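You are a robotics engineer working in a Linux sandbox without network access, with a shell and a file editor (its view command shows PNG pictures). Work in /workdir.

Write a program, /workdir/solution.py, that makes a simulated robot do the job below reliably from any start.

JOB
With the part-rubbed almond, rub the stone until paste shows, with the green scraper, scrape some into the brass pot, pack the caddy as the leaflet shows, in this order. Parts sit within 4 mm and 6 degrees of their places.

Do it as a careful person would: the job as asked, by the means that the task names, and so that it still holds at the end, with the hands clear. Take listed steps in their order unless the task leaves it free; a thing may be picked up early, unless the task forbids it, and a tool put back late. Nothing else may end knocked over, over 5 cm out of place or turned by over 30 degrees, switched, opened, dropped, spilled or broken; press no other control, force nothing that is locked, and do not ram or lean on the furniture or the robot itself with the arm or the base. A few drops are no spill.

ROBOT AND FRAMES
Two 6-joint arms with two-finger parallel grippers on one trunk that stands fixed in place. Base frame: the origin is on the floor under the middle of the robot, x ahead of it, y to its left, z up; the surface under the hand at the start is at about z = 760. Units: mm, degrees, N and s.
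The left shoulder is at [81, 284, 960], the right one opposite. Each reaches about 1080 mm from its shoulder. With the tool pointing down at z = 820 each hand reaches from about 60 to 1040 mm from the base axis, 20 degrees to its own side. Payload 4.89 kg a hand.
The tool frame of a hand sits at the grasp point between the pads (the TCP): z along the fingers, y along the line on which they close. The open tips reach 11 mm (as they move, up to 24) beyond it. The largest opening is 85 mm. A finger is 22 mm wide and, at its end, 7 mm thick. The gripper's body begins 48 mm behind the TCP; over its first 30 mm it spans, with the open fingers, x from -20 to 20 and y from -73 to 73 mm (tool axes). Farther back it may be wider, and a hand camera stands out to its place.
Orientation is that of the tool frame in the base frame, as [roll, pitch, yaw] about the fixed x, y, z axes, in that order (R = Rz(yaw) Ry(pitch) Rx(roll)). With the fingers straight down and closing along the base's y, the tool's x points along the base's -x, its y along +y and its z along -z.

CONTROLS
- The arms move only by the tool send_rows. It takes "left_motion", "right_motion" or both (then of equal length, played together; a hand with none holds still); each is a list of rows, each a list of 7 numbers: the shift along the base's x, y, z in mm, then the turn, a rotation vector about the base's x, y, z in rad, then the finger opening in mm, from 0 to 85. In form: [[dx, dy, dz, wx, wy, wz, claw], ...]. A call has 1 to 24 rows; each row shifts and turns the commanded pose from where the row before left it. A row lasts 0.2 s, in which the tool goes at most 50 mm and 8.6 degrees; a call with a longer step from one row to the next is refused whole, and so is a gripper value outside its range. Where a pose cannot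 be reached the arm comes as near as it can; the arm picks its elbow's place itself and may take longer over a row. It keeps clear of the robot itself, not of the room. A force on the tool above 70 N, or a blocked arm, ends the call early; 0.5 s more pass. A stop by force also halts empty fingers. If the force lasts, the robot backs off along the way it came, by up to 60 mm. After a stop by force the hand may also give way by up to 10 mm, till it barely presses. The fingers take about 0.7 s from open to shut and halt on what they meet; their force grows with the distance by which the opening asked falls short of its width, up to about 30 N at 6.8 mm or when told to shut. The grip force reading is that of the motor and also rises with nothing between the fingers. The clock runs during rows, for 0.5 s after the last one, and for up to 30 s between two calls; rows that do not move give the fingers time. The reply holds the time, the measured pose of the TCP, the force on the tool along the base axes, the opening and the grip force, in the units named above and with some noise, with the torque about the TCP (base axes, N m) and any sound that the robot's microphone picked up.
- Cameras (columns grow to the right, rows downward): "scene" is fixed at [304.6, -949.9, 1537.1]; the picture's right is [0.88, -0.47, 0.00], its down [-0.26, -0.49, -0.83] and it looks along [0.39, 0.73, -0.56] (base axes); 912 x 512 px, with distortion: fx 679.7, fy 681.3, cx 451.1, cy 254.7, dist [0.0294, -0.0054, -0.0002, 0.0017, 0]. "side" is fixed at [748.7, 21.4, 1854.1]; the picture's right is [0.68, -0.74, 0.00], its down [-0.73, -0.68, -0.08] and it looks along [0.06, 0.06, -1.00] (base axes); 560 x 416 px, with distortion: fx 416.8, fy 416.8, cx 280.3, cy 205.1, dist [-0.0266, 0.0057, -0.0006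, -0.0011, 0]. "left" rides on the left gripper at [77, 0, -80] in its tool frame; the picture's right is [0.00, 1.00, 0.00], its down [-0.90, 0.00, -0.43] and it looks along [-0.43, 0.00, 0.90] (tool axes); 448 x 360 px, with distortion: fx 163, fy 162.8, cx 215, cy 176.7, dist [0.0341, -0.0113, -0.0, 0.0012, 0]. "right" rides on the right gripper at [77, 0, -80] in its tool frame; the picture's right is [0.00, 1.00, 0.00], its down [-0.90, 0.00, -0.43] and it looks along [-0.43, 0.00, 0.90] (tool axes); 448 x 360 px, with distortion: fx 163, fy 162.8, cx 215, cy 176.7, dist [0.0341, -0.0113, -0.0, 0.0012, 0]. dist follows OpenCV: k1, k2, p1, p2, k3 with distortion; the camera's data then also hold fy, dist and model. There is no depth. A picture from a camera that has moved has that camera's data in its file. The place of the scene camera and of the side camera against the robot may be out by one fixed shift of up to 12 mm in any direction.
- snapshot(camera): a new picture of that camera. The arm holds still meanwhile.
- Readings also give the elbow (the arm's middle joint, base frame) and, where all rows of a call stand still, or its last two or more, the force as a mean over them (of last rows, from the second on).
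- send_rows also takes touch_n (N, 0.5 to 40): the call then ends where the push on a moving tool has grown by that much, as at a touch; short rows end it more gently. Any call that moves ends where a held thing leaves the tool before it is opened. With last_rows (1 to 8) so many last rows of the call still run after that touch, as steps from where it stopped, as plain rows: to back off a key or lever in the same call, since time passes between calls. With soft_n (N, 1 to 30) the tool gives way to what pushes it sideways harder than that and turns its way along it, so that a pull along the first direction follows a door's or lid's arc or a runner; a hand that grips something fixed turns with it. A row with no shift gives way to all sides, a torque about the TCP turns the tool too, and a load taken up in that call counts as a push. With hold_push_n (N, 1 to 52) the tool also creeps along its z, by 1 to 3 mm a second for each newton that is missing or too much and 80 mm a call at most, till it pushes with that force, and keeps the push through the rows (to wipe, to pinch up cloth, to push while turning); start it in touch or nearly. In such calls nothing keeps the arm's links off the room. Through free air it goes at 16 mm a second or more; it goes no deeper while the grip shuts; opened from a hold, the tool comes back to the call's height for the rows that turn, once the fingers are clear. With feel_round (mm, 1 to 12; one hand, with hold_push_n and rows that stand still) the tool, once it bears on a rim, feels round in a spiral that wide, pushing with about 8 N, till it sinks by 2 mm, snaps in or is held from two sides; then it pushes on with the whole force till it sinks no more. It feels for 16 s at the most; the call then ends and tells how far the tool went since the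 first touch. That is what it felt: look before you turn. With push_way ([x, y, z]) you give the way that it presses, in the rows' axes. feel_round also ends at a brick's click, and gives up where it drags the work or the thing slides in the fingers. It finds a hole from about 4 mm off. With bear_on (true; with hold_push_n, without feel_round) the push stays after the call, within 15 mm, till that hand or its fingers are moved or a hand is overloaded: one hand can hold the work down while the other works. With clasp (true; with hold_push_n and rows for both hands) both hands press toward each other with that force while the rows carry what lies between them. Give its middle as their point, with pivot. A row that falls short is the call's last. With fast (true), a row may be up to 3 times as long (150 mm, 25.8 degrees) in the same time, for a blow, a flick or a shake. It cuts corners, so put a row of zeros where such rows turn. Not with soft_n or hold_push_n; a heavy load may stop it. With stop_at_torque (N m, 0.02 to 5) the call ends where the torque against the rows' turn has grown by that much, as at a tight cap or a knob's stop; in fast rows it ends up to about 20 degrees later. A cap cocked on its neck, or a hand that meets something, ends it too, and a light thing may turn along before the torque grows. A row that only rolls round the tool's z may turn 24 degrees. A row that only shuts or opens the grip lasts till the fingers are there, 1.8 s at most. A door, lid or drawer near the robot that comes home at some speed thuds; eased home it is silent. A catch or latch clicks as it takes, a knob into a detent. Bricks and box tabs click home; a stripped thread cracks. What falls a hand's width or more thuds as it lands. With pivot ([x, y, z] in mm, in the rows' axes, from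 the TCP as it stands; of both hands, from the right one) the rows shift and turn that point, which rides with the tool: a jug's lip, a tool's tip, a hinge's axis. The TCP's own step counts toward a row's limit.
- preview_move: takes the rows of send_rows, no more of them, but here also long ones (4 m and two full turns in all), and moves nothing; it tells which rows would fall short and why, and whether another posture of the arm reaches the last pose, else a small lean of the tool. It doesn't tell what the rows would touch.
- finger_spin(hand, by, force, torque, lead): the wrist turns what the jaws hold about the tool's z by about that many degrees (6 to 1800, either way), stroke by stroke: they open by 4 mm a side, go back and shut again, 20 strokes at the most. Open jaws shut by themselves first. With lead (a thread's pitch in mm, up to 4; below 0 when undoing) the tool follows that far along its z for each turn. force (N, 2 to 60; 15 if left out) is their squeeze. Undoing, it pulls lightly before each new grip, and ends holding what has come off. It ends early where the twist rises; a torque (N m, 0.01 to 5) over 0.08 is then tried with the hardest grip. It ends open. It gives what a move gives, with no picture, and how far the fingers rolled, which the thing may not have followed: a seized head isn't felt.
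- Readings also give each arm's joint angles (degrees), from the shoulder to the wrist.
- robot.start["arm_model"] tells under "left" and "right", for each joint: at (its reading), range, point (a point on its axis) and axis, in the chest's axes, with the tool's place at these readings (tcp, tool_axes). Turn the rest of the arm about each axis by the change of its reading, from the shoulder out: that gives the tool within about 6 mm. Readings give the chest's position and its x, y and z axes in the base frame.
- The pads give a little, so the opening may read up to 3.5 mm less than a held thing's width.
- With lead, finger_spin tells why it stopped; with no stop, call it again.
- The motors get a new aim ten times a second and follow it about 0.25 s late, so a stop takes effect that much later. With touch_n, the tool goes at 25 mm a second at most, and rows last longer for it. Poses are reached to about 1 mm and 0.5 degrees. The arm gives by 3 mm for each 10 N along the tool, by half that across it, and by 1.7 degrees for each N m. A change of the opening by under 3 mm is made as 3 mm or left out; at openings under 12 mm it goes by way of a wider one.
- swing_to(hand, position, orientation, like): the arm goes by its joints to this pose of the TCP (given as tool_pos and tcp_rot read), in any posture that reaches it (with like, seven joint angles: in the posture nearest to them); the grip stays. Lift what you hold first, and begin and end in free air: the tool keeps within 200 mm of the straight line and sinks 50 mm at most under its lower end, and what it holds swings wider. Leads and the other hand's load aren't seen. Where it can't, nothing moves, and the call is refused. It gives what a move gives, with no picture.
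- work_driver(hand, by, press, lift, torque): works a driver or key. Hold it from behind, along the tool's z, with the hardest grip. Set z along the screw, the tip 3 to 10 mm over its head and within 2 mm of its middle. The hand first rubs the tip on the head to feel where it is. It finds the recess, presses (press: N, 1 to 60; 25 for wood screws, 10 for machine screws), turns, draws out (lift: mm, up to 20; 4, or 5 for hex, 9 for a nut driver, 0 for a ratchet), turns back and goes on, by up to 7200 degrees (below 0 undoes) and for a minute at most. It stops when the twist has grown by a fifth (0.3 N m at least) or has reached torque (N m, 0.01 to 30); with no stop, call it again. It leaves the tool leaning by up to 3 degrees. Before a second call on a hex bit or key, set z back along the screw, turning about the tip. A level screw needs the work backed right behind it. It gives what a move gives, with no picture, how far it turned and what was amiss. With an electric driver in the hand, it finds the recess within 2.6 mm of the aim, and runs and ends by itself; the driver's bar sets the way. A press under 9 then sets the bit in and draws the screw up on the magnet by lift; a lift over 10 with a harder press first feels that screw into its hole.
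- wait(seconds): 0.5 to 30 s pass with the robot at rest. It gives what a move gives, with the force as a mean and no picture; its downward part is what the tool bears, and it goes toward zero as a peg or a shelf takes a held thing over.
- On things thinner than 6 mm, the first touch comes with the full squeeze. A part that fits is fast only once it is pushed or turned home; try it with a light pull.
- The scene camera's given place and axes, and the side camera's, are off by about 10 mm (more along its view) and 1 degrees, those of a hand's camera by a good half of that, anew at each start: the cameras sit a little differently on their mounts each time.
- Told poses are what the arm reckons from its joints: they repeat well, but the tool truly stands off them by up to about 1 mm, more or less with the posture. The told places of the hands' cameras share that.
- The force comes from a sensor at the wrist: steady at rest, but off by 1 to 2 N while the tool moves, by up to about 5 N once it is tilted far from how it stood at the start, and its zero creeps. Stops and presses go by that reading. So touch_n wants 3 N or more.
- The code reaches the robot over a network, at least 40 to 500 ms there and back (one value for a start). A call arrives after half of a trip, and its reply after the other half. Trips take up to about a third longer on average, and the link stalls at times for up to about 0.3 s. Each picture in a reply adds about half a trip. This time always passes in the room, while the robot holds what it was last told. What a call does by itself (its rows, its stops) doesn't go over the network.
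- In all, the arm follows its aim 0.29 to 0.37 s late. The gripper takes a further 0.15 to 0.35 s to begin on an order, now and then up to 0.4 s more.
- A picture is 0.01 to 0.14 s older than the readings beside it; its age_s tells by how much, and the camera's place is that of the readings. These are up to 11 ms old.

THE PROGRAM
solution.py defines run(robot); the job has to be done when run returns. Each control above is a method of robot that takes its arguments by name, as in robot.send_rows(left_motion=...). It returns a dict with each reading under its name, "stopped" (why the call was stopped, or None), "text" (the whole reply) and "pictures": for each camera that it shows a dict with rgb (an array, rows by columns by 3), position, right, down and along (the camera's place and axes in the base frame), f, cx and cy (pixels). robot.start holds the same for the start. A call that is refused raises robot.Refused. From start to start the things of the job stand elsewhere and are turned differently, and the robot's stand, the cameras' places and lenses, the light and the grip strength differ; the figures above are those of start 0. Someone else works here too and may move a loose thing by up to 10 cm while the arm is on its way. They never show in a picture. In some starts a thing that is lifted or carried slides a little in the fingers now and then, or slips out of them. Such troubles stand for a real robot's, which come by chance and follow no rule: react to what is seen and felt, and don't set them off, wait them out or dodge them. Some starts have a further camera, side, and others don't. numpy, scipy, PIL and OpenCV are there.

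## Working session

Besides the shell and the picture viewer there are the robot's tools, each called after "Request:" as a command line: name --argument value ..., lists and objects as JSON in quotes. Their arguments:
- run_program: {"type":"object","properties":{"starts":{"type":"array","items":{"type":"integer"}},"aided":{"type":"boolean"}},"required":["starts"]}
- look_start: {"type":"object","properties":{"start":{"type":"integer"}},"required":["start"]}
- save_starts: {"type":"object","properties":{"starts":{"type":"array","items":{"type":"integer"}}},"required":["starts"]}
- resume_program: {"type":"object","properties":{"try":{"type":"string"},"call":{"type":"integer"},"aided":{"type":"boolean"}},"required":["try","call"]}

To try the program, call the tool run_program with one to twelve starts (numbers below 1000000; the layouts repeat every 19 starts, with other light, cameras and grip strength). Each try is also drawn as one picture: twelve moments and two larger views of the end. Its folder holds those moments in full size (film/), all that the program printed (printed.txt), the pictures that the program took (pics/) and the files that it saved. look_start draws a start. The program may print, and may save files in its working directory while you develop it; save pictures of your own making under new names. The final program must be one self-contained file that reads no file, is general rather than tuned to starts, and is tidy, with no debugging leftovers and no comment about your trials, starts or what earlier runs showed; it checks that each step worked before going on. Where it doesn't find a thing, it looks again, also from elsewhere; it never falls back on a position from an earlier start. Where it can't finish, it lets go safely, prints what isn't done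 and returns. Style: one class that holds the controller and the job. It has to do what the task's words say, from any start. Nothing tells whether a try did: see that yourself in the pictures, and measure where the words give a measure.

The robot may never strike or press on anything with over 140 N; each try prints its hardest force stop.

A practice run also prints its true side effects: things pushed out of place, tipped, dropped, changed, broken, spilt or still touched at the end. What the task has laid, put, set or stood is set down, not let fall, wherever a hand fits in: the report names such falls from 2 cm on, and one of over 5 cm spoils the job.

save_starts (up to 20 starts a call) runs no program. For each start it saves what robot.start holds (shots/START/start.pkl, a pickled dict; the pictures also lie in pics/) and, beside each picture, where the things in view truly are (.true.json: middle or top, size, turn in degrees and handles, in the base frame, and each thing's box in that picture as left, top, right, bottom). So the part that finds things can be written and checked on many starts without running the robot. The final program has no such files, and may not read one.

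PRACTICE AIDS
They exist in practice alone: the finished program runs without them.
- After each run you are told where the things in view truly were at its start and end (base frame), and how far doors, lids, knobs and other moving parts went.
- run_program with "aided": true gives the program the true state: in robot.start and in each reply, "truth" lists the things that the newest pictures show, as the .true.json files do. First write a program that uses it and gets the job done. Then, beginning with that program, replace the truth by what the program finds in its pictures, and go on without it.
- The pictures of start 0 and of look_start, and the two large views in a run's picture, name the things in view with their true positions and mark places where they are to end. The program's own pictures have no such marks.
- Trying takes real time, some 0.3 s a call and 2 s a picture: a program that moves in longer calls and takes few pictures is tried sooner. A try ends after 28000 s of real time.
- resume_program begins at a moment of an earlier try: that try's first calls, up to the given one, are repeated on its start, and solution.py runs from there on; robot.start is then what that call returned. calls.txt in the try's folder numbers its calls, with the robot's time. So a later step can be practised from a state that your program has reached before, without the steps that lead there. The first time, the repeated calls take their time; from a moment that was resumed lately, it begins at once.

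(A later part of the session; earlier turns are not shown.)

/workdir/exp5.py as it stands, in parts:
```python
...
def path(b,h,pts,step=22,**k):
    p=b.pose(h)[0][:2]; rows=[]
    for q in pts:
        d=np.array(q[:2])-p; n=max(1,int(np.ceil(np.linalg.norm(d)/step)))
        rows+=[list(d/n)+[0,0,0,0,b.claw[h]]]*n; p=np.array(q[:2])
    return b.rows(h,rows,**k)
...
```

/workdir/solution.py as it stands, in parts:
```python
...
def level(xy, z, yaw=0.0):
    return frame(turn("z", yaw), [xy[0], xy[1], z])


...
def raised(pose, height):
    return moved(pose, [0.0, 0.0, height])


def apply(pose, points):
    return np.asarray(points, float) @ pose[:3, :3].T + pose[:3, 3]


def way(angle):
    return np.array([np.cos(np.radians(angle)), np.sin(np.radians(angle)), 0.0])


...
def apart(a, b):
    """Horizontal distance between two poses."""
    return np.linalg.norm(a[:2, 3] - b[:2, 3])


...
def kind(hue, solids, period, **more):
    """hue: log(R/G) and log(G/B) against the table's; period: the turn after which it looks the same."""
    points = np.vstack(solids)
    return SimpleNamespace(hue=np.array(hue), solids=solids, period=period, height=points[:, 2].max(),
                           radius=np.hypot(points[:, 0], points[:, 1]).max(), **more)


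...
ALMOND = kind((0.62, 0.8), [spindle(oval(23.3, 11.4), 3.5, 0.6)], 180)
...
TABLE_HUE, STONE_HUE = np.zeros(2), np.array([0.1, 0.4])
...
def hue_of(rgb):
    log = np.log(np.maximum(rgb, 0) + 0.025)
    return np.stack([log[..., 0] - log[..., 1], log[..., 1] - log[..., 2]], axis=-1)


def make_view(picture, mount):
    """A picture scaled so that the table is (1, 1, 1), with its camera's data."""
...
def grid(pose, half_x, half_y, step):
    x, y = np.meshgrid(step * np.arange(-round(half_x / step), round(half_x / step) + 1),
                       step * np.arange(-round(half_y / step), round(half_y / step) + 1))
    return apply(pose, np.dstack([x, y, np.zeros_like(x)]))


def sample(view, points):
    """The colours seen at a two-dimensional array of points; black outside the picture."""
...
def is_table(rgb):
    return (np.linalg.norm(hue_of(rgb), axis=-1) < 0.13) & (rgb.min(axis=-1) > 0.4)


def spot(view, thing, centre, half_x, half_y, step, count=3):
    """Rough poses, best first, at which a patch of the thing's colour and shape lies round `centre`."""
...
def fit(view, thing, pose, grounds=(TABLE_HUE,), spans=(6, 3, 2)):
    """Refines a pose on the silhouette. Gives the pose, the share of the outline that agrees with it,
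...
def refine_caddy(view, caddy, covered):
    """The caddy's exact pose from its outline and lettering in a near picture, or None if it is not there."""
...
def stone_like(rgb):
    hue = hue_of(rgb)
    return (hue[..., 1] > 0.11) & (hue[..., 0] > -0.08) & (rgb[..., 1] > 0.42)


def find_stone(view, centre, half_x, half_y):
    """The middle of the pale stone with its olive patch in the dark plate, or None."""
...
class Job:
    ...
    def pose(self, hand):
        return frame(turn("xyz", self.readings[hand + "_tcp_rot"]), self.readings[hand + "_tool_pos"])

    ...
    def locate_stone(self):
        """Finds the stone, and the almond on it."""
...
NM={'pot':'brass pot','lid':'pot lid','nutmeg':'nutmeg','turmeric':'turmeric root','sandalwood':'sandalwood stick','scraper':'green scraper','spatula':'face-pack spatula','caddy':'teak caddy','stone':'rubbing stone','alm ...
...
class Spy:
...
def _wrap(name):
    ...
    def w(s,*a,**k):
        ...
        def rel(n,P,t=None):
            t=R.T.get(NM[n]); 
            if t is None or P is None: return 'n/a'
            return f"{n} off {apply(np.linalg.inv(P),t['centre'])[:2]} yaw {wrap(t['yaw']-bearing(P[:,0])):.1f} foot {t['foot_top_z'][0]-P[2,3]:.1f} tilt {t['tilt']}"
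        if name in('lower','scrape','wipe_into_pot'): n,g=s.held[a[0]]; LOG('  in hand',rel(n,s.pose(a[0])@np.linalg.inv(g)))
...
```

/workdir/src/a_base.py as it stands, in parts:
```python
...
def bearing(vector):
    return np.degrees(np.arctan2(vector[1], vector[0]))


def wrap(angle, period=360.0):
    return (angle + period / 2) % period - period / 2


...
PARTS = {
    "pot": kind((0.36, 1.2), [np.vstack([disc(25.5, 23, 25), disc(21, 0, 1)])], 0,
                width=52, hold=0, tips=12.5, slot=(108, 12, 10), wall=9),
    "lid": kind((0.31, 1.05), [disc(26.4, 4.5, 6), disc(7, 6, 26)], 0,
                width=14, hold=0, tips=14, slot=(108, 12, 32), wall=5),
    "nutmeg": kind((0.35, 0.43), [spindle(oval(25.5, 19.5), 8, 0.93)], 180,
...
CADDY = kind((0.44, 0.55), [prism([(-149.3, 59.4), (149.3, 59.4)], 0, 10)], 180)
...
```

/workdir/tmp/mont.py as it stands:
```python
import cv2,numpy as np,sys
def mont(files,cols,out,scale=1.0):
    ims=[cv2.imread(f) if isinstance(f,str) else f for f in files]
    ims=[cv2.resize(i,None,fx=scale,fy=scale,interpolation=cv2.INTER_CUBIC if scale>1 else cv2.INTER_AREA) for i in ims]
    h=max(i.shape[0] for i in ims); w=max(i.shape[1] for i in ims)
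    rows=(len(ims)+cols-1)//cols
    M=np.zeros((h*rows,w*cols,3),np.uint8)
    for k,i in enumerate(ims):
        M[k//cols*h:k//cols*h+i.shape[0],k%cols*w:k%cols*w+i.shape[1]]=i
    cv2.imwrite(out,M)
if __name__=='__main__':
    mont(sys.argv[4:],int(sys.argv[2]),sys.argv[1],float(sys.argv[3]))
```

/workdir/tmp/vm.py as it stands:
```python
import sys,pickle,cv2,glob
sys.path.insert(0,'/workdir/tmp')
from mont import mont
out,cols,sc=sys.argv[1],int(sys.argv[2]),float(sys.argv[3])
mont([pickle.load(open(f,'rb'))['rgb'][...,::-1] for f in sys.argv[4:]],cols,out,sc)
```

```bash
cd /workdir && grep -A52 "scrape \['right" runs/041_start7/log.txt | head -66 | cut -c1-100; R=runs/041_start7;  python3 tmp/vm.py tmp/o.png 3 1 $R/v104* $R/v130* $(ls $R/v*fill_pot*) runs/041_start14/v06[0-3]* runs/041_start14/v05[6-9]* runs/041_start2/v07[4-7]* runs/041_start3/v072*; ls runs/041_start14/v0[56]* runs/041_start2/v07*
```

```text
[82 t187] scrape ['right', (0, -13, 13)]
  in hand scraper off [0.4 0.3] yaw 0.0 foot -0.0 tilt 0
     83 [658.5, 3.6, 828.7] [-0.1, -0.1, -0.2] 14.0 37.7 
     84 [933.8, -318.4, 869.0] [-0.2, 0.5, 0.4] 14.0 37.6 
     85 [945.3, -331.3, 871.8] [0.2, -0.1, 0.1] 14.0 37.6 
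  found 86 stone off [-2.6 -9.6] yaw -109.0 foot -12.2 tilt 0 almond off [-0.3 -1.1] yaw 178.7 foot 
     87 [883.7, -230.4, 897.3] [-1.8, 0.8, -0.3] 14.0 37.4 
[87 t199] steady ['left']
     88 [894.4, -181.7, 813.2] [0.8, -0.8, 0.6] 14.0 0.0 
     89 [895.5, -180.8, 800.5] [0.7, -1.6, 1.2] 13.5 0.2 touch
     90 [895.8, -180.9, 800.4] [-0.9, -0.9, 11.1] 14.0 0.3 
     91 [971.7, -210.4, 847.1] [-1.5, 1.1, 0.2] 14.0 37.8 
     92 [971.2, -209.9, 837.2] [-1.1, 0.7, 0.7] 14.0 38.1 touch
     93 [929.4, -221.7, 837.3] [4.2, -2.0, 2.3] 14.0 37.7 
     94 [973.3, -220.8, 845.5] [-1.4, 0.8, 0.2] 14.0 37.3 
     95 [973.4, -222.6, 837.5] [-1.2, 0.8, 0.5] 14.0 38.0 touch
     96 [930.6, -232.1, 837.4] [0.1, 1.8, 3.0] 14.0 38.1 
     97 [968.9, -197.2, 847.5] [2.8, 0.4, 2.1] 14.0 37.6 
     98 [967.8, -197.4, 838.2] [-0.6, 0.6, 1.0] 14.0 37.7 touch
     99 [935.0, -213.2, 837.2] [35.2, -5.0, -3.3] 14.0 38.3 
     100 [930.1, -213.8, 859.8] [22.2, -10.0, -29.5] 14.0 38.2 
     101 [896.4, -181.4, 842.3] [-12.4, 6.9, 10.1] 14.0 0.1 
     102 [469.7, 591.1, 993.1] [-0.6, 0.6, -0.1] 84.8 0.1 
[102 t239] wipe_into_pot ['right']
  in hand scraper off [-0.1 -0.1] yaw 0.0 foot -37.3 tilt 38
     103 [902.2, -419.8, 855.4] [0.1, -0.1, 0.0] 14.0 38.1 
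  found 104 pot off [0.5 0.9] yaw -104.0 foot 0.0 tilt 0 
     105 [845.8, -374.0, 869.9] [-2.6, 1.0, 0.1] 14.0 38.0 
     106 [846.0, -373.8, 836.3] [-2.3, 1.3, 0.4] 14.0 38.0 touch
     107 [846.4, -374.0, 836.0] [-2.2, 1.1, 2.2] 14.0 37.9 
     108 [846.3, -374.3, 835.8] [-2.7, 0.4, 0.5] 14.0 37.6 
     109 [846.7, -374.4, 840.4] [-2.5, 0.9, -0.5] 14.0 37.9 
     110 [845.3, -374.2, 876.6] [-2.5, 0.7, -0.8] 14.0 38.4 
[110 t268] scrape ['right', (0, -13, 13)]
  in hand scraper off [-0.3 -0.1] yaw 0.5 foot -51.1 tilt 57
     111 [949.9, -321.8, 871.2] [-0.5, -0.4, 0.6] 14.0 37.6 
  found 112 stone off [ 1.7 -7.1] yaw -103.0 foot -12.2 tilt 0 almond off [-0.4 -1. ] yaw 178.7 foot
     113 [858.0, -243.3, 897.3] [-1.9, 0.3, 0.1] 14.0 37.4 
[113 t274] steady ['left']
     114 [883.6, -189.1, 812.1] [1.3, -1.2, 1.3] 13.5 0.1 
     115 [883.4, -188.7, 800.5] [0.2, -1.4, 2.0] 13.5 0.0 touch
     116 [883.5, -188.6, 800.3] [-1.4, -0.8, 10.1] 13.5 0.2 
     117 [945.9, -222.8, 847.2] [-1.7, 0.9, 0.1] 14.0 38.1 
     118 [945.6, -222.4, 837.2] [-1.6, 1.0, 0.7] 14.0 37.5 touch
     119 [903.6, -233.0, 837.4] [0.0, 0.4, 2.4] 14.0 37.3 
     120 [948.5, -236.1, 845.7] [-2.0, 0.9, 0.2] 14.0 38.0 
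     121 [948.5, -235.6, 837.4] [-1.5, 0.9, 1.1] 14.0 37.7 touch
     122 [905.6, -245.6, 837.5] [0.3, 0.7, 2.6] 14.0 38.0 
     123 [942.7, -212.6, 854.1] [-4.0, -6.4, 14.2] 14.0 38.5 
     124 [944.6, -213.5, 853.1] [-1.3, -3.9, 1.5] 14.0 38.3 touch
     125 [901.3, -222.7, 851.6] [-0.7, -0.9, 1.1] 14.0 37.3 
     126 [901.1, -222.3, 891.5] [-1.8, 0.7, 0.1] 14.0 38.0 
     127 [884.3, -187.3, 846.4] [0.9, 2.7, -3.6] 13.5 0.1 
     128 [469.2, 589.2, 1002.9] [-0.7, -0.8, -0.4] 85.3 0.0 
[128 t315] wipe_into_pot ['right']
  in hand scraper off [ 0.5 -0. ] yaw 0.6 foot -36.8 tilt 36
     129 [901.1, -419.2, 854.9] [-0.5, 0.2, 0.5] 14.0 37.7 
  found 130 pot off [1.1 0.2] yaw -103.0 foot 0.0 tilt 0 
     131 [850.8, -375.0, 868.7] [-2.5, 1.4, 0.0] 14.0 37.2 
     132 [851.1, -375.2, 835.5] [-2.5, 1.4, 0.8] 14.0 37.8 touch
     133 [850.9, -375.5, 835.3] [-2.1, 1.3, 2.1] 14.0 37.6 
     134 [850.8, -375.7, 835.1] [-3.0, 0.8, 0.9] 14.0 37.8 
     135 [850.3, -375.5, 839.8] [-2.3, 0.4, -0.4] 14.0 37.8 
     136 [850.5, -375.5, 877.0] [-3.0, 1.1, -0.4] 14.0 38.0 
[138 t346] set_down ['right']
  in hand scraper off [1.8 0.2] yaw 0.5 foot -6.6 tilt 3
runs/041_start14/v054_see_almond.pkl
runs/041_start14/v057_locate_stone.pkl
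runs/041_start14/v059_overviews.pkl
runs/041_start14/v062_overviews.pkl
runs/041_start14/v065_overviews.pkl
runs/041_start14/v068_overviews.pkl
runs/041_start2/v075_locate.pkl
runs/041_start2/v077_locate.pkl
runs/041_start2/v079_locate.pkl
```

View /workdir/tmp/o.png

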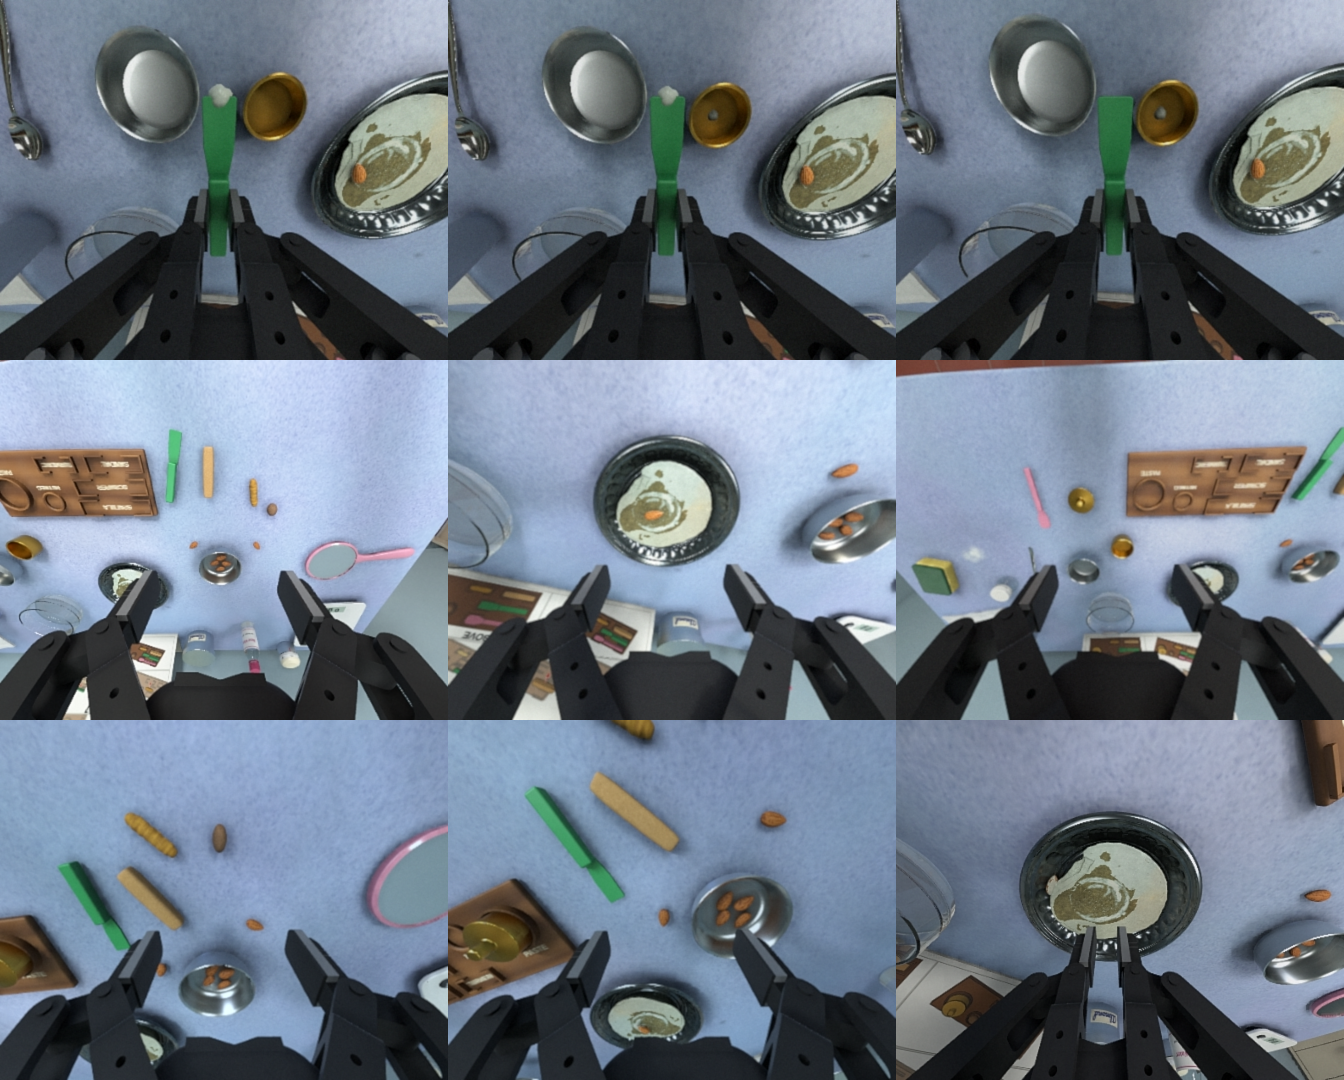

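```bash
cd /workdir && cat > tmp/ld.py <<'E'
import sys,pickle,glob; sys.path.insert(0,'/workdir'); sys.path.insert(0,'/workdir/tmp')
from solution import *
from mont import mont
def load(*pats):
    for f in sorted(f for pat in pats for f in glob.glob('/workdir/runs/'+pat)):
        p=pickle.load(open(f,'rb'))
        if p['hand']=='scene': continue
        p['f']=f.split('/')[-2].replace('_start','_')+'/'+f.split('/')[-1][1:4]
        yield p,make_view(p,p['mount'])
def tp(p,n,z=None):
    t=p['truth'][NM[n]]; return level(t['centre'],t['foot_top_z'][0] if z is None else z,t.get('yaw') or 0)
def rect(v,P,hx,hy,st): return np.clip(sample(v,grid(P,hx,hy,st))*[155,172,200],0,255).astype(np.uint8)[::-1,:,::-1].copy()
E
cat > tmp/t11.py <<'E'
from ld import *
L=list(load('04[01]*/v*locate_stone.pkl'))
print(L[0][0]['truth'][NM['stone']])
for p,v in L:
    S=tp(p,'stone',775.2); d=np.linalg.norm(v.pose[:2,3]-S[:2,3])
    if d>200: continue
    s=find_stone(v,S,200,200); o=f"{p['f']} d{d:.0f} old {None if s is None else (s-S)[:2,3]}"
    for z in (774,779):
        pts=grid(level(S[:2,3],z),130,130,1); rgb=sample(v,pts)
        m=ndimage.binary_fill_holes(ndimage.binary_closing(~(is_table(rgb)&(rgb[...,1]>0.6)),iterations=3))
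        dt=ndimage.distance_transform_edt(m); k=np.unravel_index(dt.argmax(),dt.shape); o+=f' {(pts[k]-S[:3,3])[:2]} r{dt.max():.0f}'
    A=tp(p,'almond',775.2); c=sample(v,grid(raised(A,5),6,2,1)).reshape(-1,3).mean(0)
    r=spot(v,ALMOND,S,62,62,1)
    o+=f" hue {np.round(hue_of(c)*100)} "+' '.join('%.1f/%.2f/%.1f'%((apart(q,A),a,l)) for q,a,l in [fit(v,ALMOND,x,(STONE_HUE,)) for x in r])
    print(o)
E
cd tmp; python3 t11.py
```

```text
Traceback (most recent call last):
  File "/workdir/tmp/t11.py", line 2, in <module>
    L=list(load('04[01]*/v*locate_stone.pkl'))
  File "/workdir/tmp/ld.py", line 9, in load
    yield p,make_view(p,p['mount'])
            ~~~~~~~~~^^^^^^^^^^^^^^
  File "/workdir/solution.py", line 217, in make_view
    colours = sample(view, grid(level((780, np.clip(told[1, 3], -300, 300)), TABLE_Z), 240, 300, 6)).reshape(-1, 3)
              ~~~~~~^^^^^^^^^^^^^^^^^^^^^^^^^^^^^^^^^^^^^^^^^^^^^^^^^^^^^^^^^^^^^^^^^^^^^^^^^^^^^^^^
  File "/workdir/solution.py", line 245, in sample
    column = view.lens[0, 0] * (x * gain + 2 * p1 * x * y + p2 * (r2 + 2 * x * x)) + view.lens[0, 2]
             ~~~~~~~~~~~~~~~~^~~~~~~~~~~~~~~~~~~~~~~~~~~~~~~~~~~~~~~~~~~~~~~~~~~~~
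numpy._core._exceptions._UFuncNoLoopError: ufunc 'multiply' did not contain a loop with signature matching types (dtype('<U10'), dtype('float64')) -> None
```

```bash
cd /workdir/tmp; sed -i "s/p\['f'\]/p['id']/g" ld.py t11.py; python3 t11.py
```

```text
{'name': 'rubbing stone', 'centre': [809.0, -204.0, 769.0], 'size': [111.0, 122.0, 13.0], 'yaw': -93.0, 'tilt': 0, 'foot_top_z': [763.0, 775.0]}
040_12/023 d26 old [1.3 0.9] [-10.   1.] r79 [-10.   0.] r77 hue [53. 74.] 1.3/0.98/0.1
040_12/149 d68 old [-1.1  3.7] [-11.   4.] r82 [-10.   1.] r80 hue [51. 68.] 0.8/0.81/-0.1
040_12/181 d61 old [-3.2  3.9] [-1.  6.] r90 [-1.  3.] r88 hue [51. 67.] 1.2/0.81/-0.2
040_12/251 d61 old [-3.7  4.5] [-9.  5.] r84 [-9.  3.] r82 hue [51. 68.] 1.4/0.85/-0.2
040_12/300 d62 old [-3.2  4.2] [-11.   4.] r82 [-11.   2.] r79 hue [51. 67.] 1.0/0.75/-0.3
040_12/349 d63 old [-2.   3.4] [-2.  4.] r88 [-2.  2.] r86 hue [51. 67.] 0.7/0.87/-0.2
040_12/398 d63 old [-2.8  3.1] [-11.   3.] r81 [-12.   2.] r79 hue [51. 68.] 1.1/0.88/-0.3
040_12/430 d64 old [-2.7  4.7] [-10.   3.] r82 [-10.   1.] r80 hue [51. 68.] 0.9/0.79/-0.3
040_12/481 d63 old [-2.3  4.3] [-10.   3.] r82 [-2.  4.] r87 hue [51. 69.] 1.3/0.90/-0.2
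040_13/024 d5 old [-1.   1.4] [3. 6.] r91 [2. 5.] r89 hue [50. 69.] 1.0/0.94/0.1
040_13/132 d62 old [3.  3.7] [3. 8.] r91 [2. 7.] r88 hue [51. 73.] 1.0/0.90/0.1
040_13/150 d57 old [4.3 4.6] [3. 7.] r91 [1. 7.] r88 hue [51. 74.] 1.2/0.88/-0.0
040_13/169 d55 old [1.8 4.2] [3. 9.] r91 [2. 8.] r87 hue [51. 73.] 1.3/0.88/0.1
040_13/185 d58 old [3.  4.2] [3. 9.] r91 [1. 7.] r88 hue [52. 75.] 1.1/0.90/0.1
040_13/203 d58 old [4.5 5.1] [3. 9.] r90 [1. 7.] r88 hue [52. 75.] 0.9/0.87/0.0
040_13/221 d57 old [3.4 4.5] [2. 8.] r91 [1. 7.] r89 hue [52. 75.] 1.1/0.92/0.0
041_1/026 d152 old [-1.2  1.4] [-3.  1.] r85 [-6.  4.] r83 hue [49. 72.] 4.0/0.68/0.8
041_1/028 d144 old [-1.3  1.3] [-6.  0.] r81 [-7. 15.] r80 hue [48. 73.] 2.8/0.72/0.2
041_1/061 d145 old [-1.5  1.2] [-3. -1.] r83 [-8.  2.] r80 hue [49. 72.] 1.5/0.74/0.1
041_1/094 d143 old [-1.6  1.5] [-6.  4.] r82 [-6. 11.] r83 hue [49. 71.] 1.2/0.72/0.1
041_1/097 d144 old [-1.6  1.4] [-10.  -1.] r78 [-14.   1.] r76 hue [50. 73.] 0.8/0.79/0.2
041_14/024 d21 old [-1.6  3.2] [6. 5.] r90 [7. 5.] r88 hue [45. 64.] 0.8/0.85/0.1
041_14/057 d102 old [4.4 2.9] [4. 7.] r88 [2. 6.] r86 hue [46. 69.] 1.6/0.50/1.8
041_14/083 d103 old [1.2 2.2] [1. 0.] r83 [-1. -2.] r81 hue [46. 68.] 1.5/0.50/0.6
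041_14/109 d102 old [5.  3.8] [2. 1.] r84 [-1.  0.] r82 hue [47. 69.] 1.4/0.63/0.5
041_3/026 d18 old [-0.8  3.4] [6. 5.] r90 [6. 6.] r88 hue [49. 68.] 1.1/0.90/0.2
041_3/075 d10 old [-0.2  4. ] [6. 5.] r91 [6. 5.] r88 hue [10. 22.] 
041_3/113 d97 old [3.5 2.7] [ 1. 13.] r85 [-2. 12.] r83 hue [10. 25.] 
041_3/135 d97 old [2.5 1.9] [-4. -4.] r79 [-8.  0.] r76 hue [ 8. 24.] 
041_7/024 d30 old [-0.6  1.2] [5. 6.] r90 [4. 5.] r88 hue [51. 71.] 1.2/1.00/0.2
041_7/086 d86 old [ 2.6 10. ] [-8. 12.] r83 [-9.  9.] r80 hue [55. 77.] 1.2/0.98/0.2
041_7/112 d61 old [ 9.1 11.9] [-2. 17.] r84 [-1. 16.] r81 hue [55. 73.] 1.1/0.90/0.1
```

```bash
cd /workdir/tmp; cat > t11.py <<'E'
from ld import *
import solution
L=list(load('040_start12/v[01]*locate_stone.pkl','040_start13/v[01][0-3]*locate_stone.pkl','041*/v*locate_stone.pkl'))
def circ(view,middle):
    rays=np.array([way(a) for a in range(0,360,5)]); runs=np.arange(35,80.)
    rgb=sample(view,middle+rays[:,None]*runs[:,None])
    off=~stone_like(rgb)&(hue_of(rgb)[...,1]<0.25)|(hue_of(rgb)[...,0]<-0.25)
    at=off.argmax(axis=1); beyond=rgb[np.arange(len(rays)),np.minimum(at+3,len(runs)-1)]
    ok=(at>0)&(hue_of(beyond)[:,0]>-0.25)
    edge=(middle+rays*runs[at][:,None])[ok,:2]
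    s=least_squares(lambda c:np.linalg.norm(edge-c,axis=1)-60,middle[:2],loss='cauchy',f_scale=3)
    return s.x,edge
ims=[]
for p,v in L:
    S=tp(p,'stone',775.2); d=np.linalg.norm(v.pose[:2,3]-S[:2,3])
    if d>200: continue
    s=find_stone(v,S,200,200); c,e=circ(v,s[:3,3])
    o=f"{p['id']} d{d:.0f} old {apply(np.linalg.inv(S),s[:3,3])[:2]} new {apply(np.linalg.inv(S),[*c,775])[:2]} r{np.median(np.linalg.norm(e-c,axis=1)):.0f}"
    im=rect(v,S,80,80,0.8)
    for q in apply(np.linalg.inv(S),np.c_[e,np.full(len(e),775)]): cv2.circle(im,(int(100+q[0]/0.8),int(100-q[1]/0.8)),1,(0,0,255))
    ims.append(im)
    A=tp(p,'almond',775.2)
    for hue,g in (((.52,.72),[(.1,.4)]),((.52,.72),[(.12,.55),(.05,.22)])):
        K=kind(hue,ALMOND.solids,180); r=spot(v,K,S,62,62,1)
        o+=" | "+' '.join('%.1f/%.2f/%.1f'%((apart(q,A),a,l)) for q,a,l in [fit(v,K,x,np.array(g)) for x in r])
    print(o)
mont(ims,8,'o.png',1)
E
python3 t11.py
```

```text
040_12/023 d26 old [-1.   1.2] new [ 0.8 -1.7] r61 | 1.3/1.00/0.1 | 1.3/1.00/0.1
040_12/149 d68 old [-3.7 -1.3] new [ 0.  -2.8] r61 | 0.8/0.98/-0.2 | 0.9/1.00/-0.2
040_12/181 d61 old [-3.8 -3.4] new [-0.5 -2.9] r61 | 1.3/0.96/-0.2 | 1.3/1.00/-0.2
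040_13/024 d5 old [-1.2 -1.3] new [ 0.1 -2.4] r60 | 1.0/1.00/0.1 | 0.9/1.00/0.2
040_13/132 d62 old [-4.2  2.2] new [ 1.2 -2. ] r60 | 1.0/1.00/0.1 | 0.9/1.00/0.2
041_1/026 d152 old [-1.6 -1. ] new [-0.7 -1.9] r61 | 2.9/0.75/0.5 | 2.2/0.87/0.4
041_1/028 d144 old [-1.5 -1.1] new [-1.2 -3.1] r60 | 2.2/0.83/0.1 | 2.1/0.83/0.1
041_1/061 d145 old [-1.4 -1.2] new [-0.9 -2.7] r60 | 1.5/0.75/0.1 | 1.8/0.89/0.1
041_1/094 d143 old [-1.7 -1.3] new [-0.5 -2.3] r60 | 1.4/0.77/0.1 | 1.5/0.81/0.1
041_1/097 d144 old [-1.6 -1.3] new [-0.8 -3.3] r61 | 0.9/0.83/0.0 | 1.2/0.94/-0.1
041_14/024 d21 old [-1.8 -3. ] new [-0.4 -4.1] r61 | 0.8/0.94/0.1 | 0.6/0.94/0.3
041_14/057 d102 old [-4.7  2.2] new [-1.9 -2.4] r61 | 1.0/0.69/0.6 | 1.0/0.71/0.8
041_14/083 d103 old [-2.5 -0.2] new [-1.9 -2.5] r61 | 1.1/0.71/0.6 | 1.2/0.81/0.7
041_14/109 d102 old [-5.9  2.3] new [-2.2 -2.8] r61 | 1.0/0.79/0.7 | 1.3/0.90/0.6
041_3/026 d18 old [-2.6 -2.3] new [-1.1 -2.7] r60 | 1.1/0.98/0.3 | 1.0/1.00/0.3
041_3/075 d10 old [-3.4 -2. ] new [-0.8 -1.7] r61 |  | 
041_3/113 d97 old [-4.   1.9] new [-0.5 -2.8] r61 |  | 
041_3/135 d97 old [-2.8  1.4] new [-0.  -3.1] r61 |  | 
041_7/024 d30 old [-0.9 -1. ] new [-0.1 -2.7] r60 | 1.2/1.00/0.2 | 1.1/1.00/0.2
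041_7/086 d86 old [-10.3  -0.8] new [ 0.1 -3.4] r61 | 1.2/0.96/0.2 | 1.1/0.98/0.2
041_7/112 d61 old [-13.7   6.2] new [ 2.2 -1.2] r61 | 1.1/0.96/0.2 | 1.1/0.98/0.2
```

View /workdir/tmp/o.png

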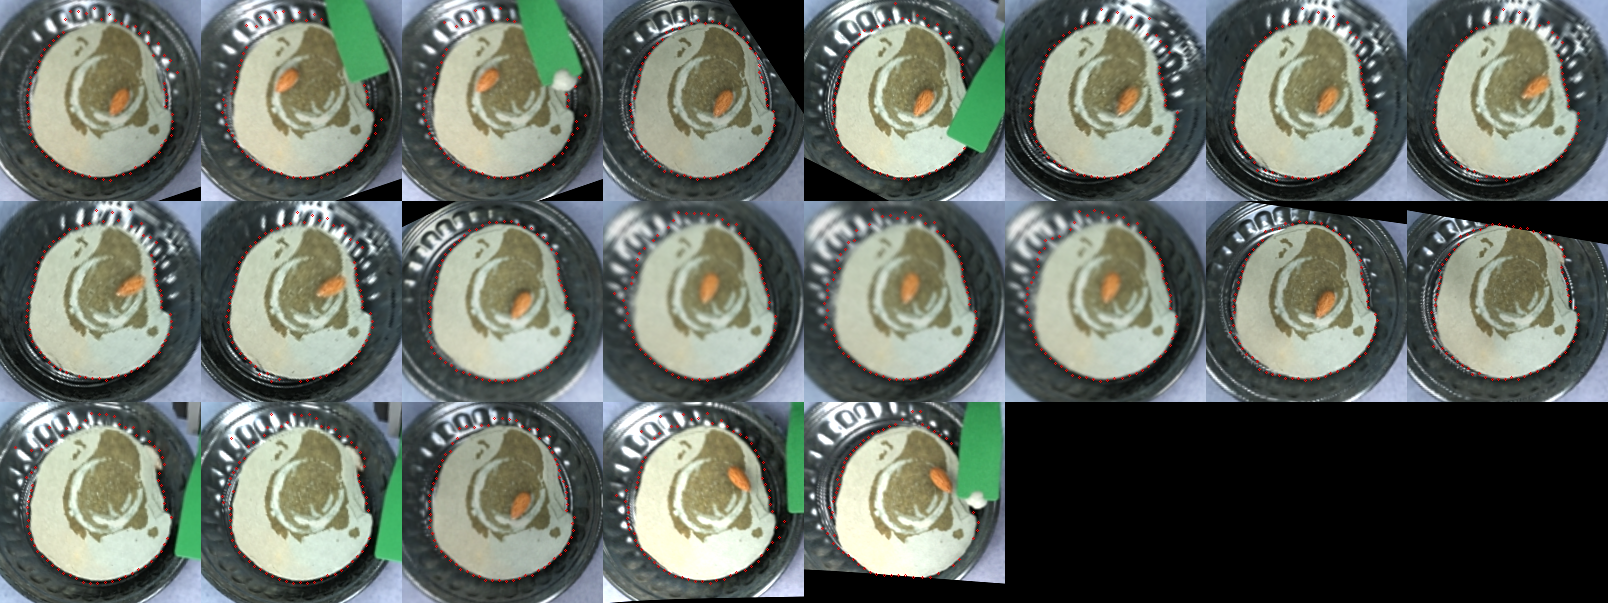

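```bash
cd /workdir/tmp; cat > t12.py <<'E'
from ld import *
ims=[]
for r in ('041_start9','041_start18'):
  for kindp in ('pack','see_caddy'):
    seen=set()
    for p,v in load(f'{r}/v*_{kindp}.pkl'):
        if p['held']: continue
        n=list(PARTS)[len(p['packed'])-(kindp!='pack')]
        if n in seen: continue
        seen.add(n); P=tp(p,n); C=tp(p,'caddy'); x,y,z=PARTS[n].slot
        ims.append(rect(v,C@level((x,y),z+PARTS[n].height/2),70,50,0.62))
mont(ims,7,'o.png',1)
E
python3 t12.py
```

```text
(no output)
```

View /workdir/tmp/o.png

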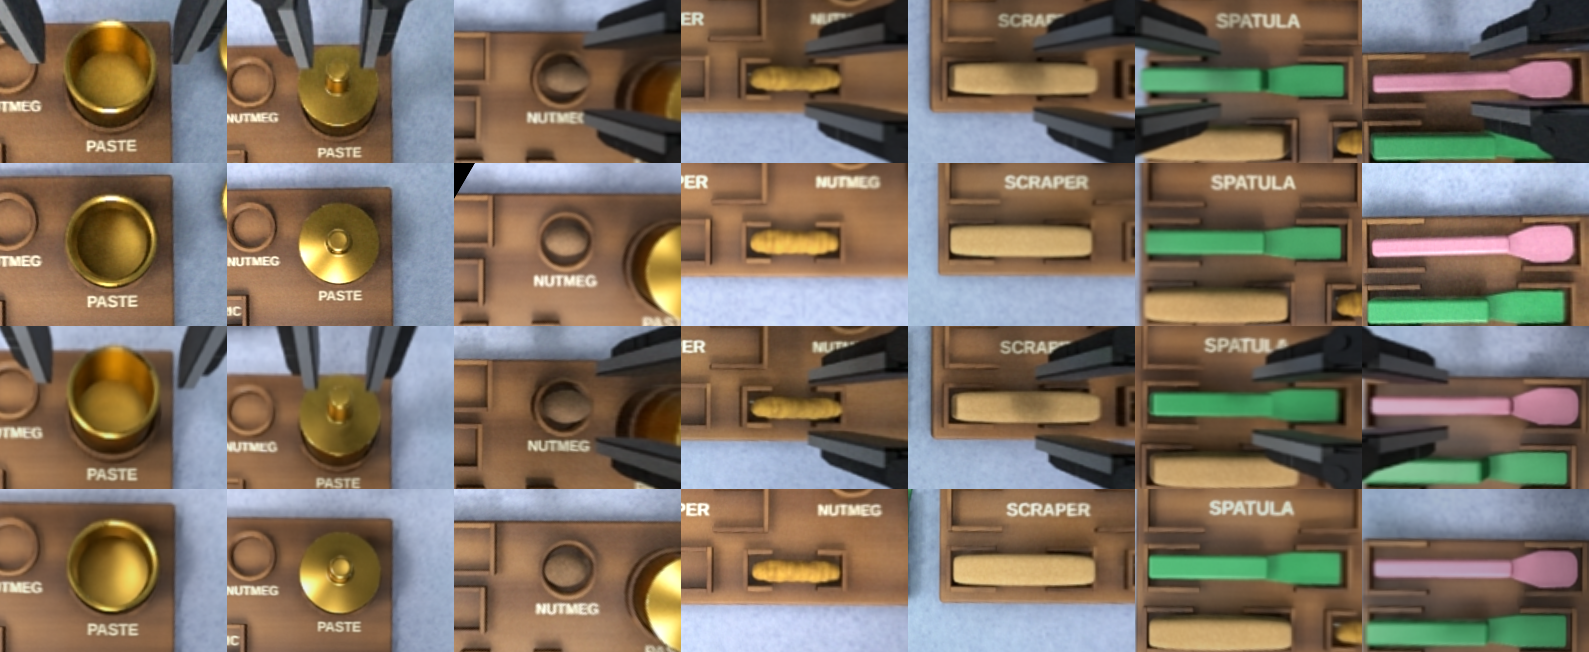

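```bash
cd /workdir/tmp; cat > t13.py <<'E'
from ld import *
from collections import defaultdict
np.set_printoptions(precision=2)
R=defaultdict(list)
for p,v in load('041*/v*_pack.pkl','041*/v*_see_caddy.pkl'):
    if p['held']: continue
    obl=p['tool'][2,3]<850 and 0
    C=tp(p,'caddy')
    for n,K in PARTS.items():
        x,y,z=K.slot; S=C@level((x,y),z); P=tp(p,n); d=np.linalg.norm(v.pose[:2,3]-P[:2,3])
        if apart(S,P)>5 or (n=='pot' and apart(tp(p,'lid'),P)<5): continue
        top=d<40
        if not top and apart(p['tool'],P)>10: continue
        q,a,l=fit(v,K,P,(CADDY.hue,),(4,2))
        inner=np.median(sample(v,grid(raised(P,K.height*.8 if n!='lid' else 6),K.radius*.6,3,1)).reshape(-1,3),0); wood=np.median(sample(v,grid(C@level((x,y),10),30,25,1)).reshape(-1,3),0)
        R[n,top].append([*apply(np.linalg.inv(P),q[:3,3])[:2],wrap(bearing(q[:,0])-bearing(P[:,0])),a,l,*hue_of(inner),*hue_of(wood)])
for k,r in sorted(R.items()): r=np.array(r); print(k,len(r),r.mean(0),'sd',r.std(0)[:3],'amin %.2f'%r[:,3].min())
R=defaultdict(list)
for p,v in load('041*/v*_pick.pkl'):
    n=min(PARTS,key=lambda n:apart(tp(p,n),p['tool'])); P=tp(p,n); q,a,l=fit(v,PARTS[n],P)
    R[n].append([*apply(np.linalg.inv(P),q[:3,3])[:2],wrap(bearing(q[:,0])-bearing(P[:,0])),a,l])
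for k,r in sorted(R.items()): r=np.array(r); print('hover',k,len(r),r.mean(0),'max',abs(r).max(0)[:3],'amin %.2f'%r[:,3].min())
R=defaultdict(list); F=defaultdict(list)
for p,v in load('041_start[0259]/v*_locate.pkl','041_start1[278]/v*_locate.pkl'):
    n0=min(PARTS,key=lambda n:np.linalg.norm(tp(p,n)[:2,3]-v.pose[:2,3])); P=tp(p,n0)
    if np.linalg.norm(P[:2,3]-v.pose[:2,3])>70 or P[2,3]>761 or sum(x[0]==p['id'][:6] for x in R[n0])>0: continue
    for n,K in PARTS.items():
        for r in spot(v,K,P,60+K.radius,60+K.radius,1 if K.radius<20 else 2):
            q,a,l=max((fit(v,K,r@level((0,0),0,f)) for f in (0,180)),key=lambda x:x[1])
            if apart(q,tp(p,n))<5:
                if n==n0: R[n].append((p['id'][:6],round(float(a),2),round(float(l),1)))
            elif a>.4: F[n].append((round(float(a),2),round(float(l),1)))
for n in PARTS: print(n,sorted(x[1:] for x in R[n]),'\n   false',sorted(F[n])[::-1][:7])
E
python3 t13.py
```

```text
('lid', np.False_) 8 [-0.47 -1.99 -0.    0.45  0.81  0.37  1.16  0.34  0.97] sd [0.41 1.16 0.  ] amin 0.35
('lid', np.True_) 8 [-0.58 -0.22  0.    0.78  0.37  0.34  1.03  0.35  0.9 ] sd [0.36 0.36 0.  ] amin 0.63
('nutmeg', np.False_) 4 [-1.   -0.62 15.02  0.52  1.62  0.33  0.41  0.39  0.44] sd [1.36 1.28 8.16] amin 0.39
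('nutmeg', np.True_) 5 [-0.53  0.78 -4.17  0.58  2.96  0.34  0.41  0.38  0.39] sd [1.48 0.66 5.75] amin 0.34
('pot', np.False_) 8 [-0.57 -2.91 -0.    0.46  0.76  0.39  1.2   0.41  1.  ] sd [0.69 0.38 0.  ] amin 0.32
('pot', np.True_) 8 [-0.   -1.25 -0.    0.44  0.16  0.36  1.07  0.37  0.97] sd [0.8  1.04 0.  ] amin 0.32
('sandalwood', np.False_) 6 [-0.16  0.4   0.21  0.68  0.85  0.31  0.56  0.36  0.48] sd [0.63 0.4  0.47] amin 0.24
('sandalwood', np.True_) 7 [-0.44  0.47  0.38  0.58  0.78  0.29  0.55  0.34  0.47] sd [0.73 0.47 0.53] amin 0.36
('scraper', np.False_) 7 [ 1.39  0.33 -0.04  0.61  0.73 -0.68  0.6   0.01  0.42] sd [1.73 0.53 0.47] amin 0.22
('scraper', np.True_) 10 [ 0.57  0.15 -0.04  0.63  0.49 -0.69  0.6   0.08  0.43] sd [0.93 0.67 0.6 ] amin 0.35
('spatula', np.False_) 6 [-0.29  0.06  0.03  0.35  0.86  0.47  0.01  0.29  0.31] sd [0.62 0.35 0.54] amin 0.22
('spatula', np.True_) 12 [-0.07  0.01  0.01  0.24  0.69  0.44  0.01  0.35  0.36] sd [0.57 0.39 0.38] amin 0.00
('turmeric', np.False_) 6 [ 1.62  0.21 -1.61  0.57  0.28  0.36  0.89  0.35  0.52] sd [0.53 0.4  1.09] amin 0.52
('turmeric', np.True_) 7 [ 0.49 -0.16 -0.01  0.64  0.06  0.37  0.91  0.39  0.5 ] sd [1.4  0.52 0.48] amin 0.42
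hover lid 9 [-0.63  0.81 -0.    0.87 -0.53] max [1.86 1.65 0.  ] amin 0.84
hover nutmeg 8 [ 0.14  0.24 -0.45  1.   -0.3 ] max [0.66 0.89 2.07] amin 1.00
hover pot 8 [-0.29 -0.09 -0.    0.75 -0.6 ] max [0.99 1.09 0.  ] amin 0.67
hover sandalwood 7 [-0.25  0.22  0.05  0.93  0.07] max [1.65 0.45 0.5 ] amin 0.89
hover scraper 10 [ 0.27 -0.24  0.    0.94 -0.23] max [1.8  1.05 0.64] amin 0.85
hover spatula 6 [-0.47  0.28  0.14  0.95  0.2 ] max [1.08 1.38 0.43] amin 0.93
hover turmeric 8 [ 0.07  0.08 -0.23  1.   -0.26] max [1.09 0.86 0.8 ] amin 1.00
pot [(0.59, -1.0), (0.74, -0.1), (0.78, -0.2), (0.82, 0.0), (0.82, 0.1), (0.85, -0.2), (0.86, 0.0)] 
   false [(1.0, -2.4), (1.0, -2.5), (1.0, -2.6), (1.0, -2.6), (0.94, -2.4), (0.93, -2.6), (0.92, -2.6)]
lid [(0.94, -0.4), (0.95, -0.5), (0.95, -0.3), (1.0, -0.6), (1.0, -0.5), (1.0, -0.5), (1.0, -0.4)] 
   false [(0.97, 2.1), (0.91, 1.9), (0.88, 2.2), (0.87, 2.2), (0.87, 2.0), (0.85, 2.0), (0.7, 1.8)]
nutmeg [(0.76, -2.7), (1.0, -0.5), (1.0, -0.3), (1.0, -0.3), (1.0, -0.2), (1.0, -0.2), (1.0, 0.0)] 
   false [(0.69, 0.0), (0.67, -0.0), (0.65, 0.3), (0.65, -2.2), (0.63, 0.2), (0.61, -1.4), (0.6, 0.6)]
turmeric [(0.96, -0.3), (0.96, -0.2), (0.96, -0.2), (0.96, -0.1), (1.0, -0.4), (1.0, -0.4), (1.0, -0.3)] 
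   false [(0.79, 2.7), (0.79, 2.7), (0.79, 2.5), (0.76, 2.8), (0.75, 2.7), (0.74, 2.8), (0.74, 2.5)]
sandalwood [(0.91, 0.1), (0.91, 0.3), (0.92, 0.2), (0.92, 0.2), (0.93, 0.2), (0.96, 0.1)] 
   false [(0.55, 0.1), (0.55, 0.0), (0.54, 0.1), (0.53, 0.2), (0.53, 0.2), (0.53, 0.1), (0.52, 0.1)]
scraper [(0.93, -0.2), (0.94, -0.7), (0.97, -0.3), (0.97, -0.2), (0.97, -0.2), (0.97, -0.1)] 
   false [(0.51, -0.2), (0.47, -0.8), (0.46, -0.1), (0.45, -0.0), (0.43, -0.0), (0.43, -1.2), (0.43, -1.6)]
spatula [(0.93, 0.4), (0.94, 0.3), (0.94, 0.3), (0.94, 0.4), (0.94, 0.5)] 
   false [(0.6, 0.2), (0.48, 0.6), (0.47, 0.5), (0.46, 0.6), (0.45, 0.3), (0.44, -0.5), (0.43, -0.8)]
```

```bash
cd /workdir; grep -h -A4 "in hand pot\|in hand lid" runs/041_start2/log.txt | cut -c1-90; grep -h -A4 "in hand scraper" runs/041_start18/log.txt| cut -c1-90; grep -B6 -A7 "!! 53" runs/041_start5/log.txt | cut -c1-90; cd tmp; cat > t14.py <<'E'
from ld import *
from collections import defaultdict
import solution
np.set_printoptions(precision=2)
R=defaultdict(list); Q=defaultdict(list); N=[]
for p,v in load('041*/v*_pack.pkl'):
    C=tp(p,'caddy'); n=min(PARTS,key=lambda n:apart(tp(p,n),p['tool'])-(n=='lid')*3)
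    q=refine_caddy(v,p['places']['caddy'],p['packed']+[n]); x,y,z=PARTS[n].slot
    Q[n].append('None' if q is None else '%.1f,%.1f'%tuple(apply(np.linalg.inv(p['places']['caddy'])@q,[x,y,0])[:2]-[x,y]))
    Q[n][-1]+='(%.2f)'%fit(v,CADDY,p['places']['caddy'],spans=(8,3,2))[1]
for n in Q: print(n,*Q[n])
for p,v in load('041*/v*_see_caddy.pkl'):
    C=tp(p,'caddy'); S=C@level((40,28),22)
    if np.linalg.norm(v.pose[:2,3]-S[:2,3])<40:
        a=sample(v,grid(S,6,5,1)).reshape(-1,3); w=sample(v,grid(C@level((3,25),10),10,15,1)).reshape(-1,3); r=sample(v,grid(S,8,12,1))[...,0]
        N.append((apart(tp(p,'nutmeg'),S)<5,*np.round(hue_of(a.mean(0))-hue_of(w.mean(0)),2),round(r.std()/r.mean(),2)))
    if p['held']: continue
    for n,K in PARTS.items():
        x,y,z=K.slot; S=C@level((x,y),z); P=tp(p,n); d=np.linalg.norm(v.pose[:2,3]-P[:2,3])
        if apart(S,P)>5 or (n=='pot' and apart(tp(p,'lid'),P)<5) or d>40 or n=='nutmeg': continue
        q,a,l=fit(v,K,P,(CADDY.hue,0.72*CADDY.hue),(4,2)); s=spot(v,K,P,100,100,1.5,1)
        R[n].append([*apply(np.linalg.inv(P),q[:3,3])[:2],wrap(bearing(q[:,0])-bearing(P[:,0])),a,l,apart(s[0],P) if s else 99])
for k,r in sorted(R.items()): r=np.array(r); print(k,len(r),r.mean(0),'max',abs(r).max(0),'amin %.2f'%r[:,3].min())
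print(np.array(sorted(N),float))
E
python3 t14.py
```

```text
  in hand pot off [0.6 0.1] yaw -79.4 foot -6.1 tilt 1
     35 [631.0, 6.0, 819.5] [0.0, -0.2, -1.2] 50.7 42.5 
     36 [630.7, 5.0, 819.8] [-0.1, 0.2, -1.5] 50.7 42.7 
     37 [631.1, 5.1, 808.8] [0.1, 0.2, 0.7] 50.7 42.4 touch
  high 6.0
--
  in hand lid off [ 0.7 -0.5] yaw -86.9 foot 0.6 tilt 0
     55 [630.4, 7.0, 843.6] [0.3, 0.1, -0.8] 14.0 43.1 
     56 [630.5, 6.5, 832.8] [-0.7, -0.7, 0.5] 14.0 42.7 touch
  high 2.0
   61 caddy off [-1.5 -1.8] yaw 0.1 foot 0.0 tilt 0
  in hand scraper off [ 0.4 -0.1] yaw 0.6 foot -5.8 tilt 3
     147 [719.4, -43.0, 800.5] [0.0, -0.8, 1.9] 14.0 21.2 touch
  high 5.2
   153 caddy off [ 0.2 -1. ] yaw 0.3 foot 0.0 tilt 0
  PACKED scraper off [0.1 1.1] yaw -1.0 foot 0.0 tilt 0
  high 0.6
   44 caddy off [-1.4 -0.9] yaw -0.2 foot 0.0 tilt 0
  PACKED pot off [0.9 0.2] yaw -174.0 foot 0.0 tilt 0
[44 t78] pack ['lid']
[44 t78] pick ['lid']
  found 46 lid off [ 0.4 -0.6] yaw -111.0 foot 0.0 tilt 0 
  !! 53 [] stopped in row 1 (right hand): the held thing left the tool; the commanded pose
  FAIL 53 the lid slipped out of the fingers
[54 t91] pack ['lid']
[54 t91] pick ['lid']
  found 56 lid off [ 0.2 -0.8] yaw -115.0 foot 0.0 tilt 0 
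   66 caddy off [-1.4 -0.6] yaw -0.2 foot 0.0 tilt 0
  in hand lid off [-0.1 -0.4] yaw -114.7 foot 0.3 tilt 0
     68 [586.4, -80.3, 842.9] [0.1, -0.3, 0.0] 13.9 42.8 
pot None(0.00) -0.5,0.0(0.58) None(0.08) 0.1,-0.0(0.55) None(0.00) -0.2,-0.2(0.52) None(0.21) 0.1,0.0(0.59) None(0.19) -0.3,-0.1(0.59) None(0.07) -0.2,-0.4(0.68) None(0.12) -0.4,-0.0(0.55) None(0.00) -0.4,0.1(0.59)
lid None(0.13) 0.1,0.0(0.68) None(0.25) 0.4,0.2(0.70) None(0.16) -0.9,-0.0(0.66) -0.9,-0.0(0.33) 0.2,0.1(0.68) -0.2,0.0(0.34) 0.0,-0.1(0.67) 0.6,-1.1(0.21) -0.5,-0.5(0.72) 1.0,-1.5(0.29) 1.0,-1.2(0.29) -0.2,-0.2(0.74) -0.7,-1.1(0.35) 0.1,0.2(0.65)
nutmeg None(0.00) -0.6,-0.2(0.45) None(0.00) None(0.45) None(0.05) -1.6,0.2(0.46) None(0.00) -3.0,0.3(0.45)
turmeric None(0.00) 0.9,-0.0(0.43) None(0.05) 0.3,0.5(0.45) None(0.00) 0.7,-0.1(0.44) None(0.00) 0.1,-0.1(0.47) None(0.00) 0.3,0.6(0.48) None(0.00) 0.9,1.6(0.47)
sandalwood None(0.11) -0.7,-0.1(0.41) None(0.14) 0.3,0.3(0.44) None(0.07) 0.4,-0.1(0.41) None(0.13) -2.4,-0.6(0.45) None(0.13) 0.9,-0.2(0.44) None(0.13) -0.9,-0.4(0.54) None(0.00) 0.1,-0.4(0.51)
scraper 0.9,1.1(0.25) 1.2,-0.1(0.41) None(0.08) -1.7,-0.6(0.49) None(0.16) None(0.44) None(0.19) -0.4,0.2(0.45) None(0.27) 1.8,0.0(0.47) None(0.18) -1.1,0.0(0.47) None(0.18) -1.1,-0.6(0.39)
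spatula None(0.00) None(0.43) None(0.00) None(0.42) None(0.00) None(0.57) None(0.00) -0.7,-0.1(0.43) None(0.00) None(0.44) None(0.00) None(0.56)
lid 8 [-0.59 -0.24 -0.    0.83  0.36  1.28] max [1.07 0.87 0.   0.93 0.51 2.12] amin 0.77
pot 8 [ 0.09 -1.25 -0.    0.6   0.26 15.72] max [ 1.09  2.53  0.    0.82  1.08 93.01] amin 0.46
sandalwood 7 [-0.11  0.45 -0.1   0.8   1.17  0.86] max [0.89 1.68 0.9  0.94 1.43 1.5 ] amin 0.68
scraper 10 [0.82 0.03 0.18 0.86 0.44 1.9 ] max [2.25 1.37 1.54 1.   0.88 3.35] amin 0.53
spatula 12 [-0.26 -0.1   0.04  0.95  1.07  1.38] max [0.92 1.12 0.66 0.98 1.12 2.12] amin 0.86
turmeric 6 [ 0.73 -0.24 -0.12  0.75 -0.    1.  ] max [1.78 1.09 1.1  0.88 1.19 1.5 ] amin 0.71
[[ 0.   -0.08  0.16  0.32]
 [ 0.    0.    0.02  0.16]
 [ 0.    0.    0.03  0.19]
 [ 0.   -0.    0.04  0.18]
 [ 0.    0.01  0.04  0.19]
 [ 0.    0.01  0.05  0.21]
 [ 1.   -0.07 -0.04  0.35]
 [ 1.   -0.06 -0.03  0.36]
 [ 1.   -0.05 -0.    0.35]
 [ 1.   -0.04 -0.    0.3 ]]
```

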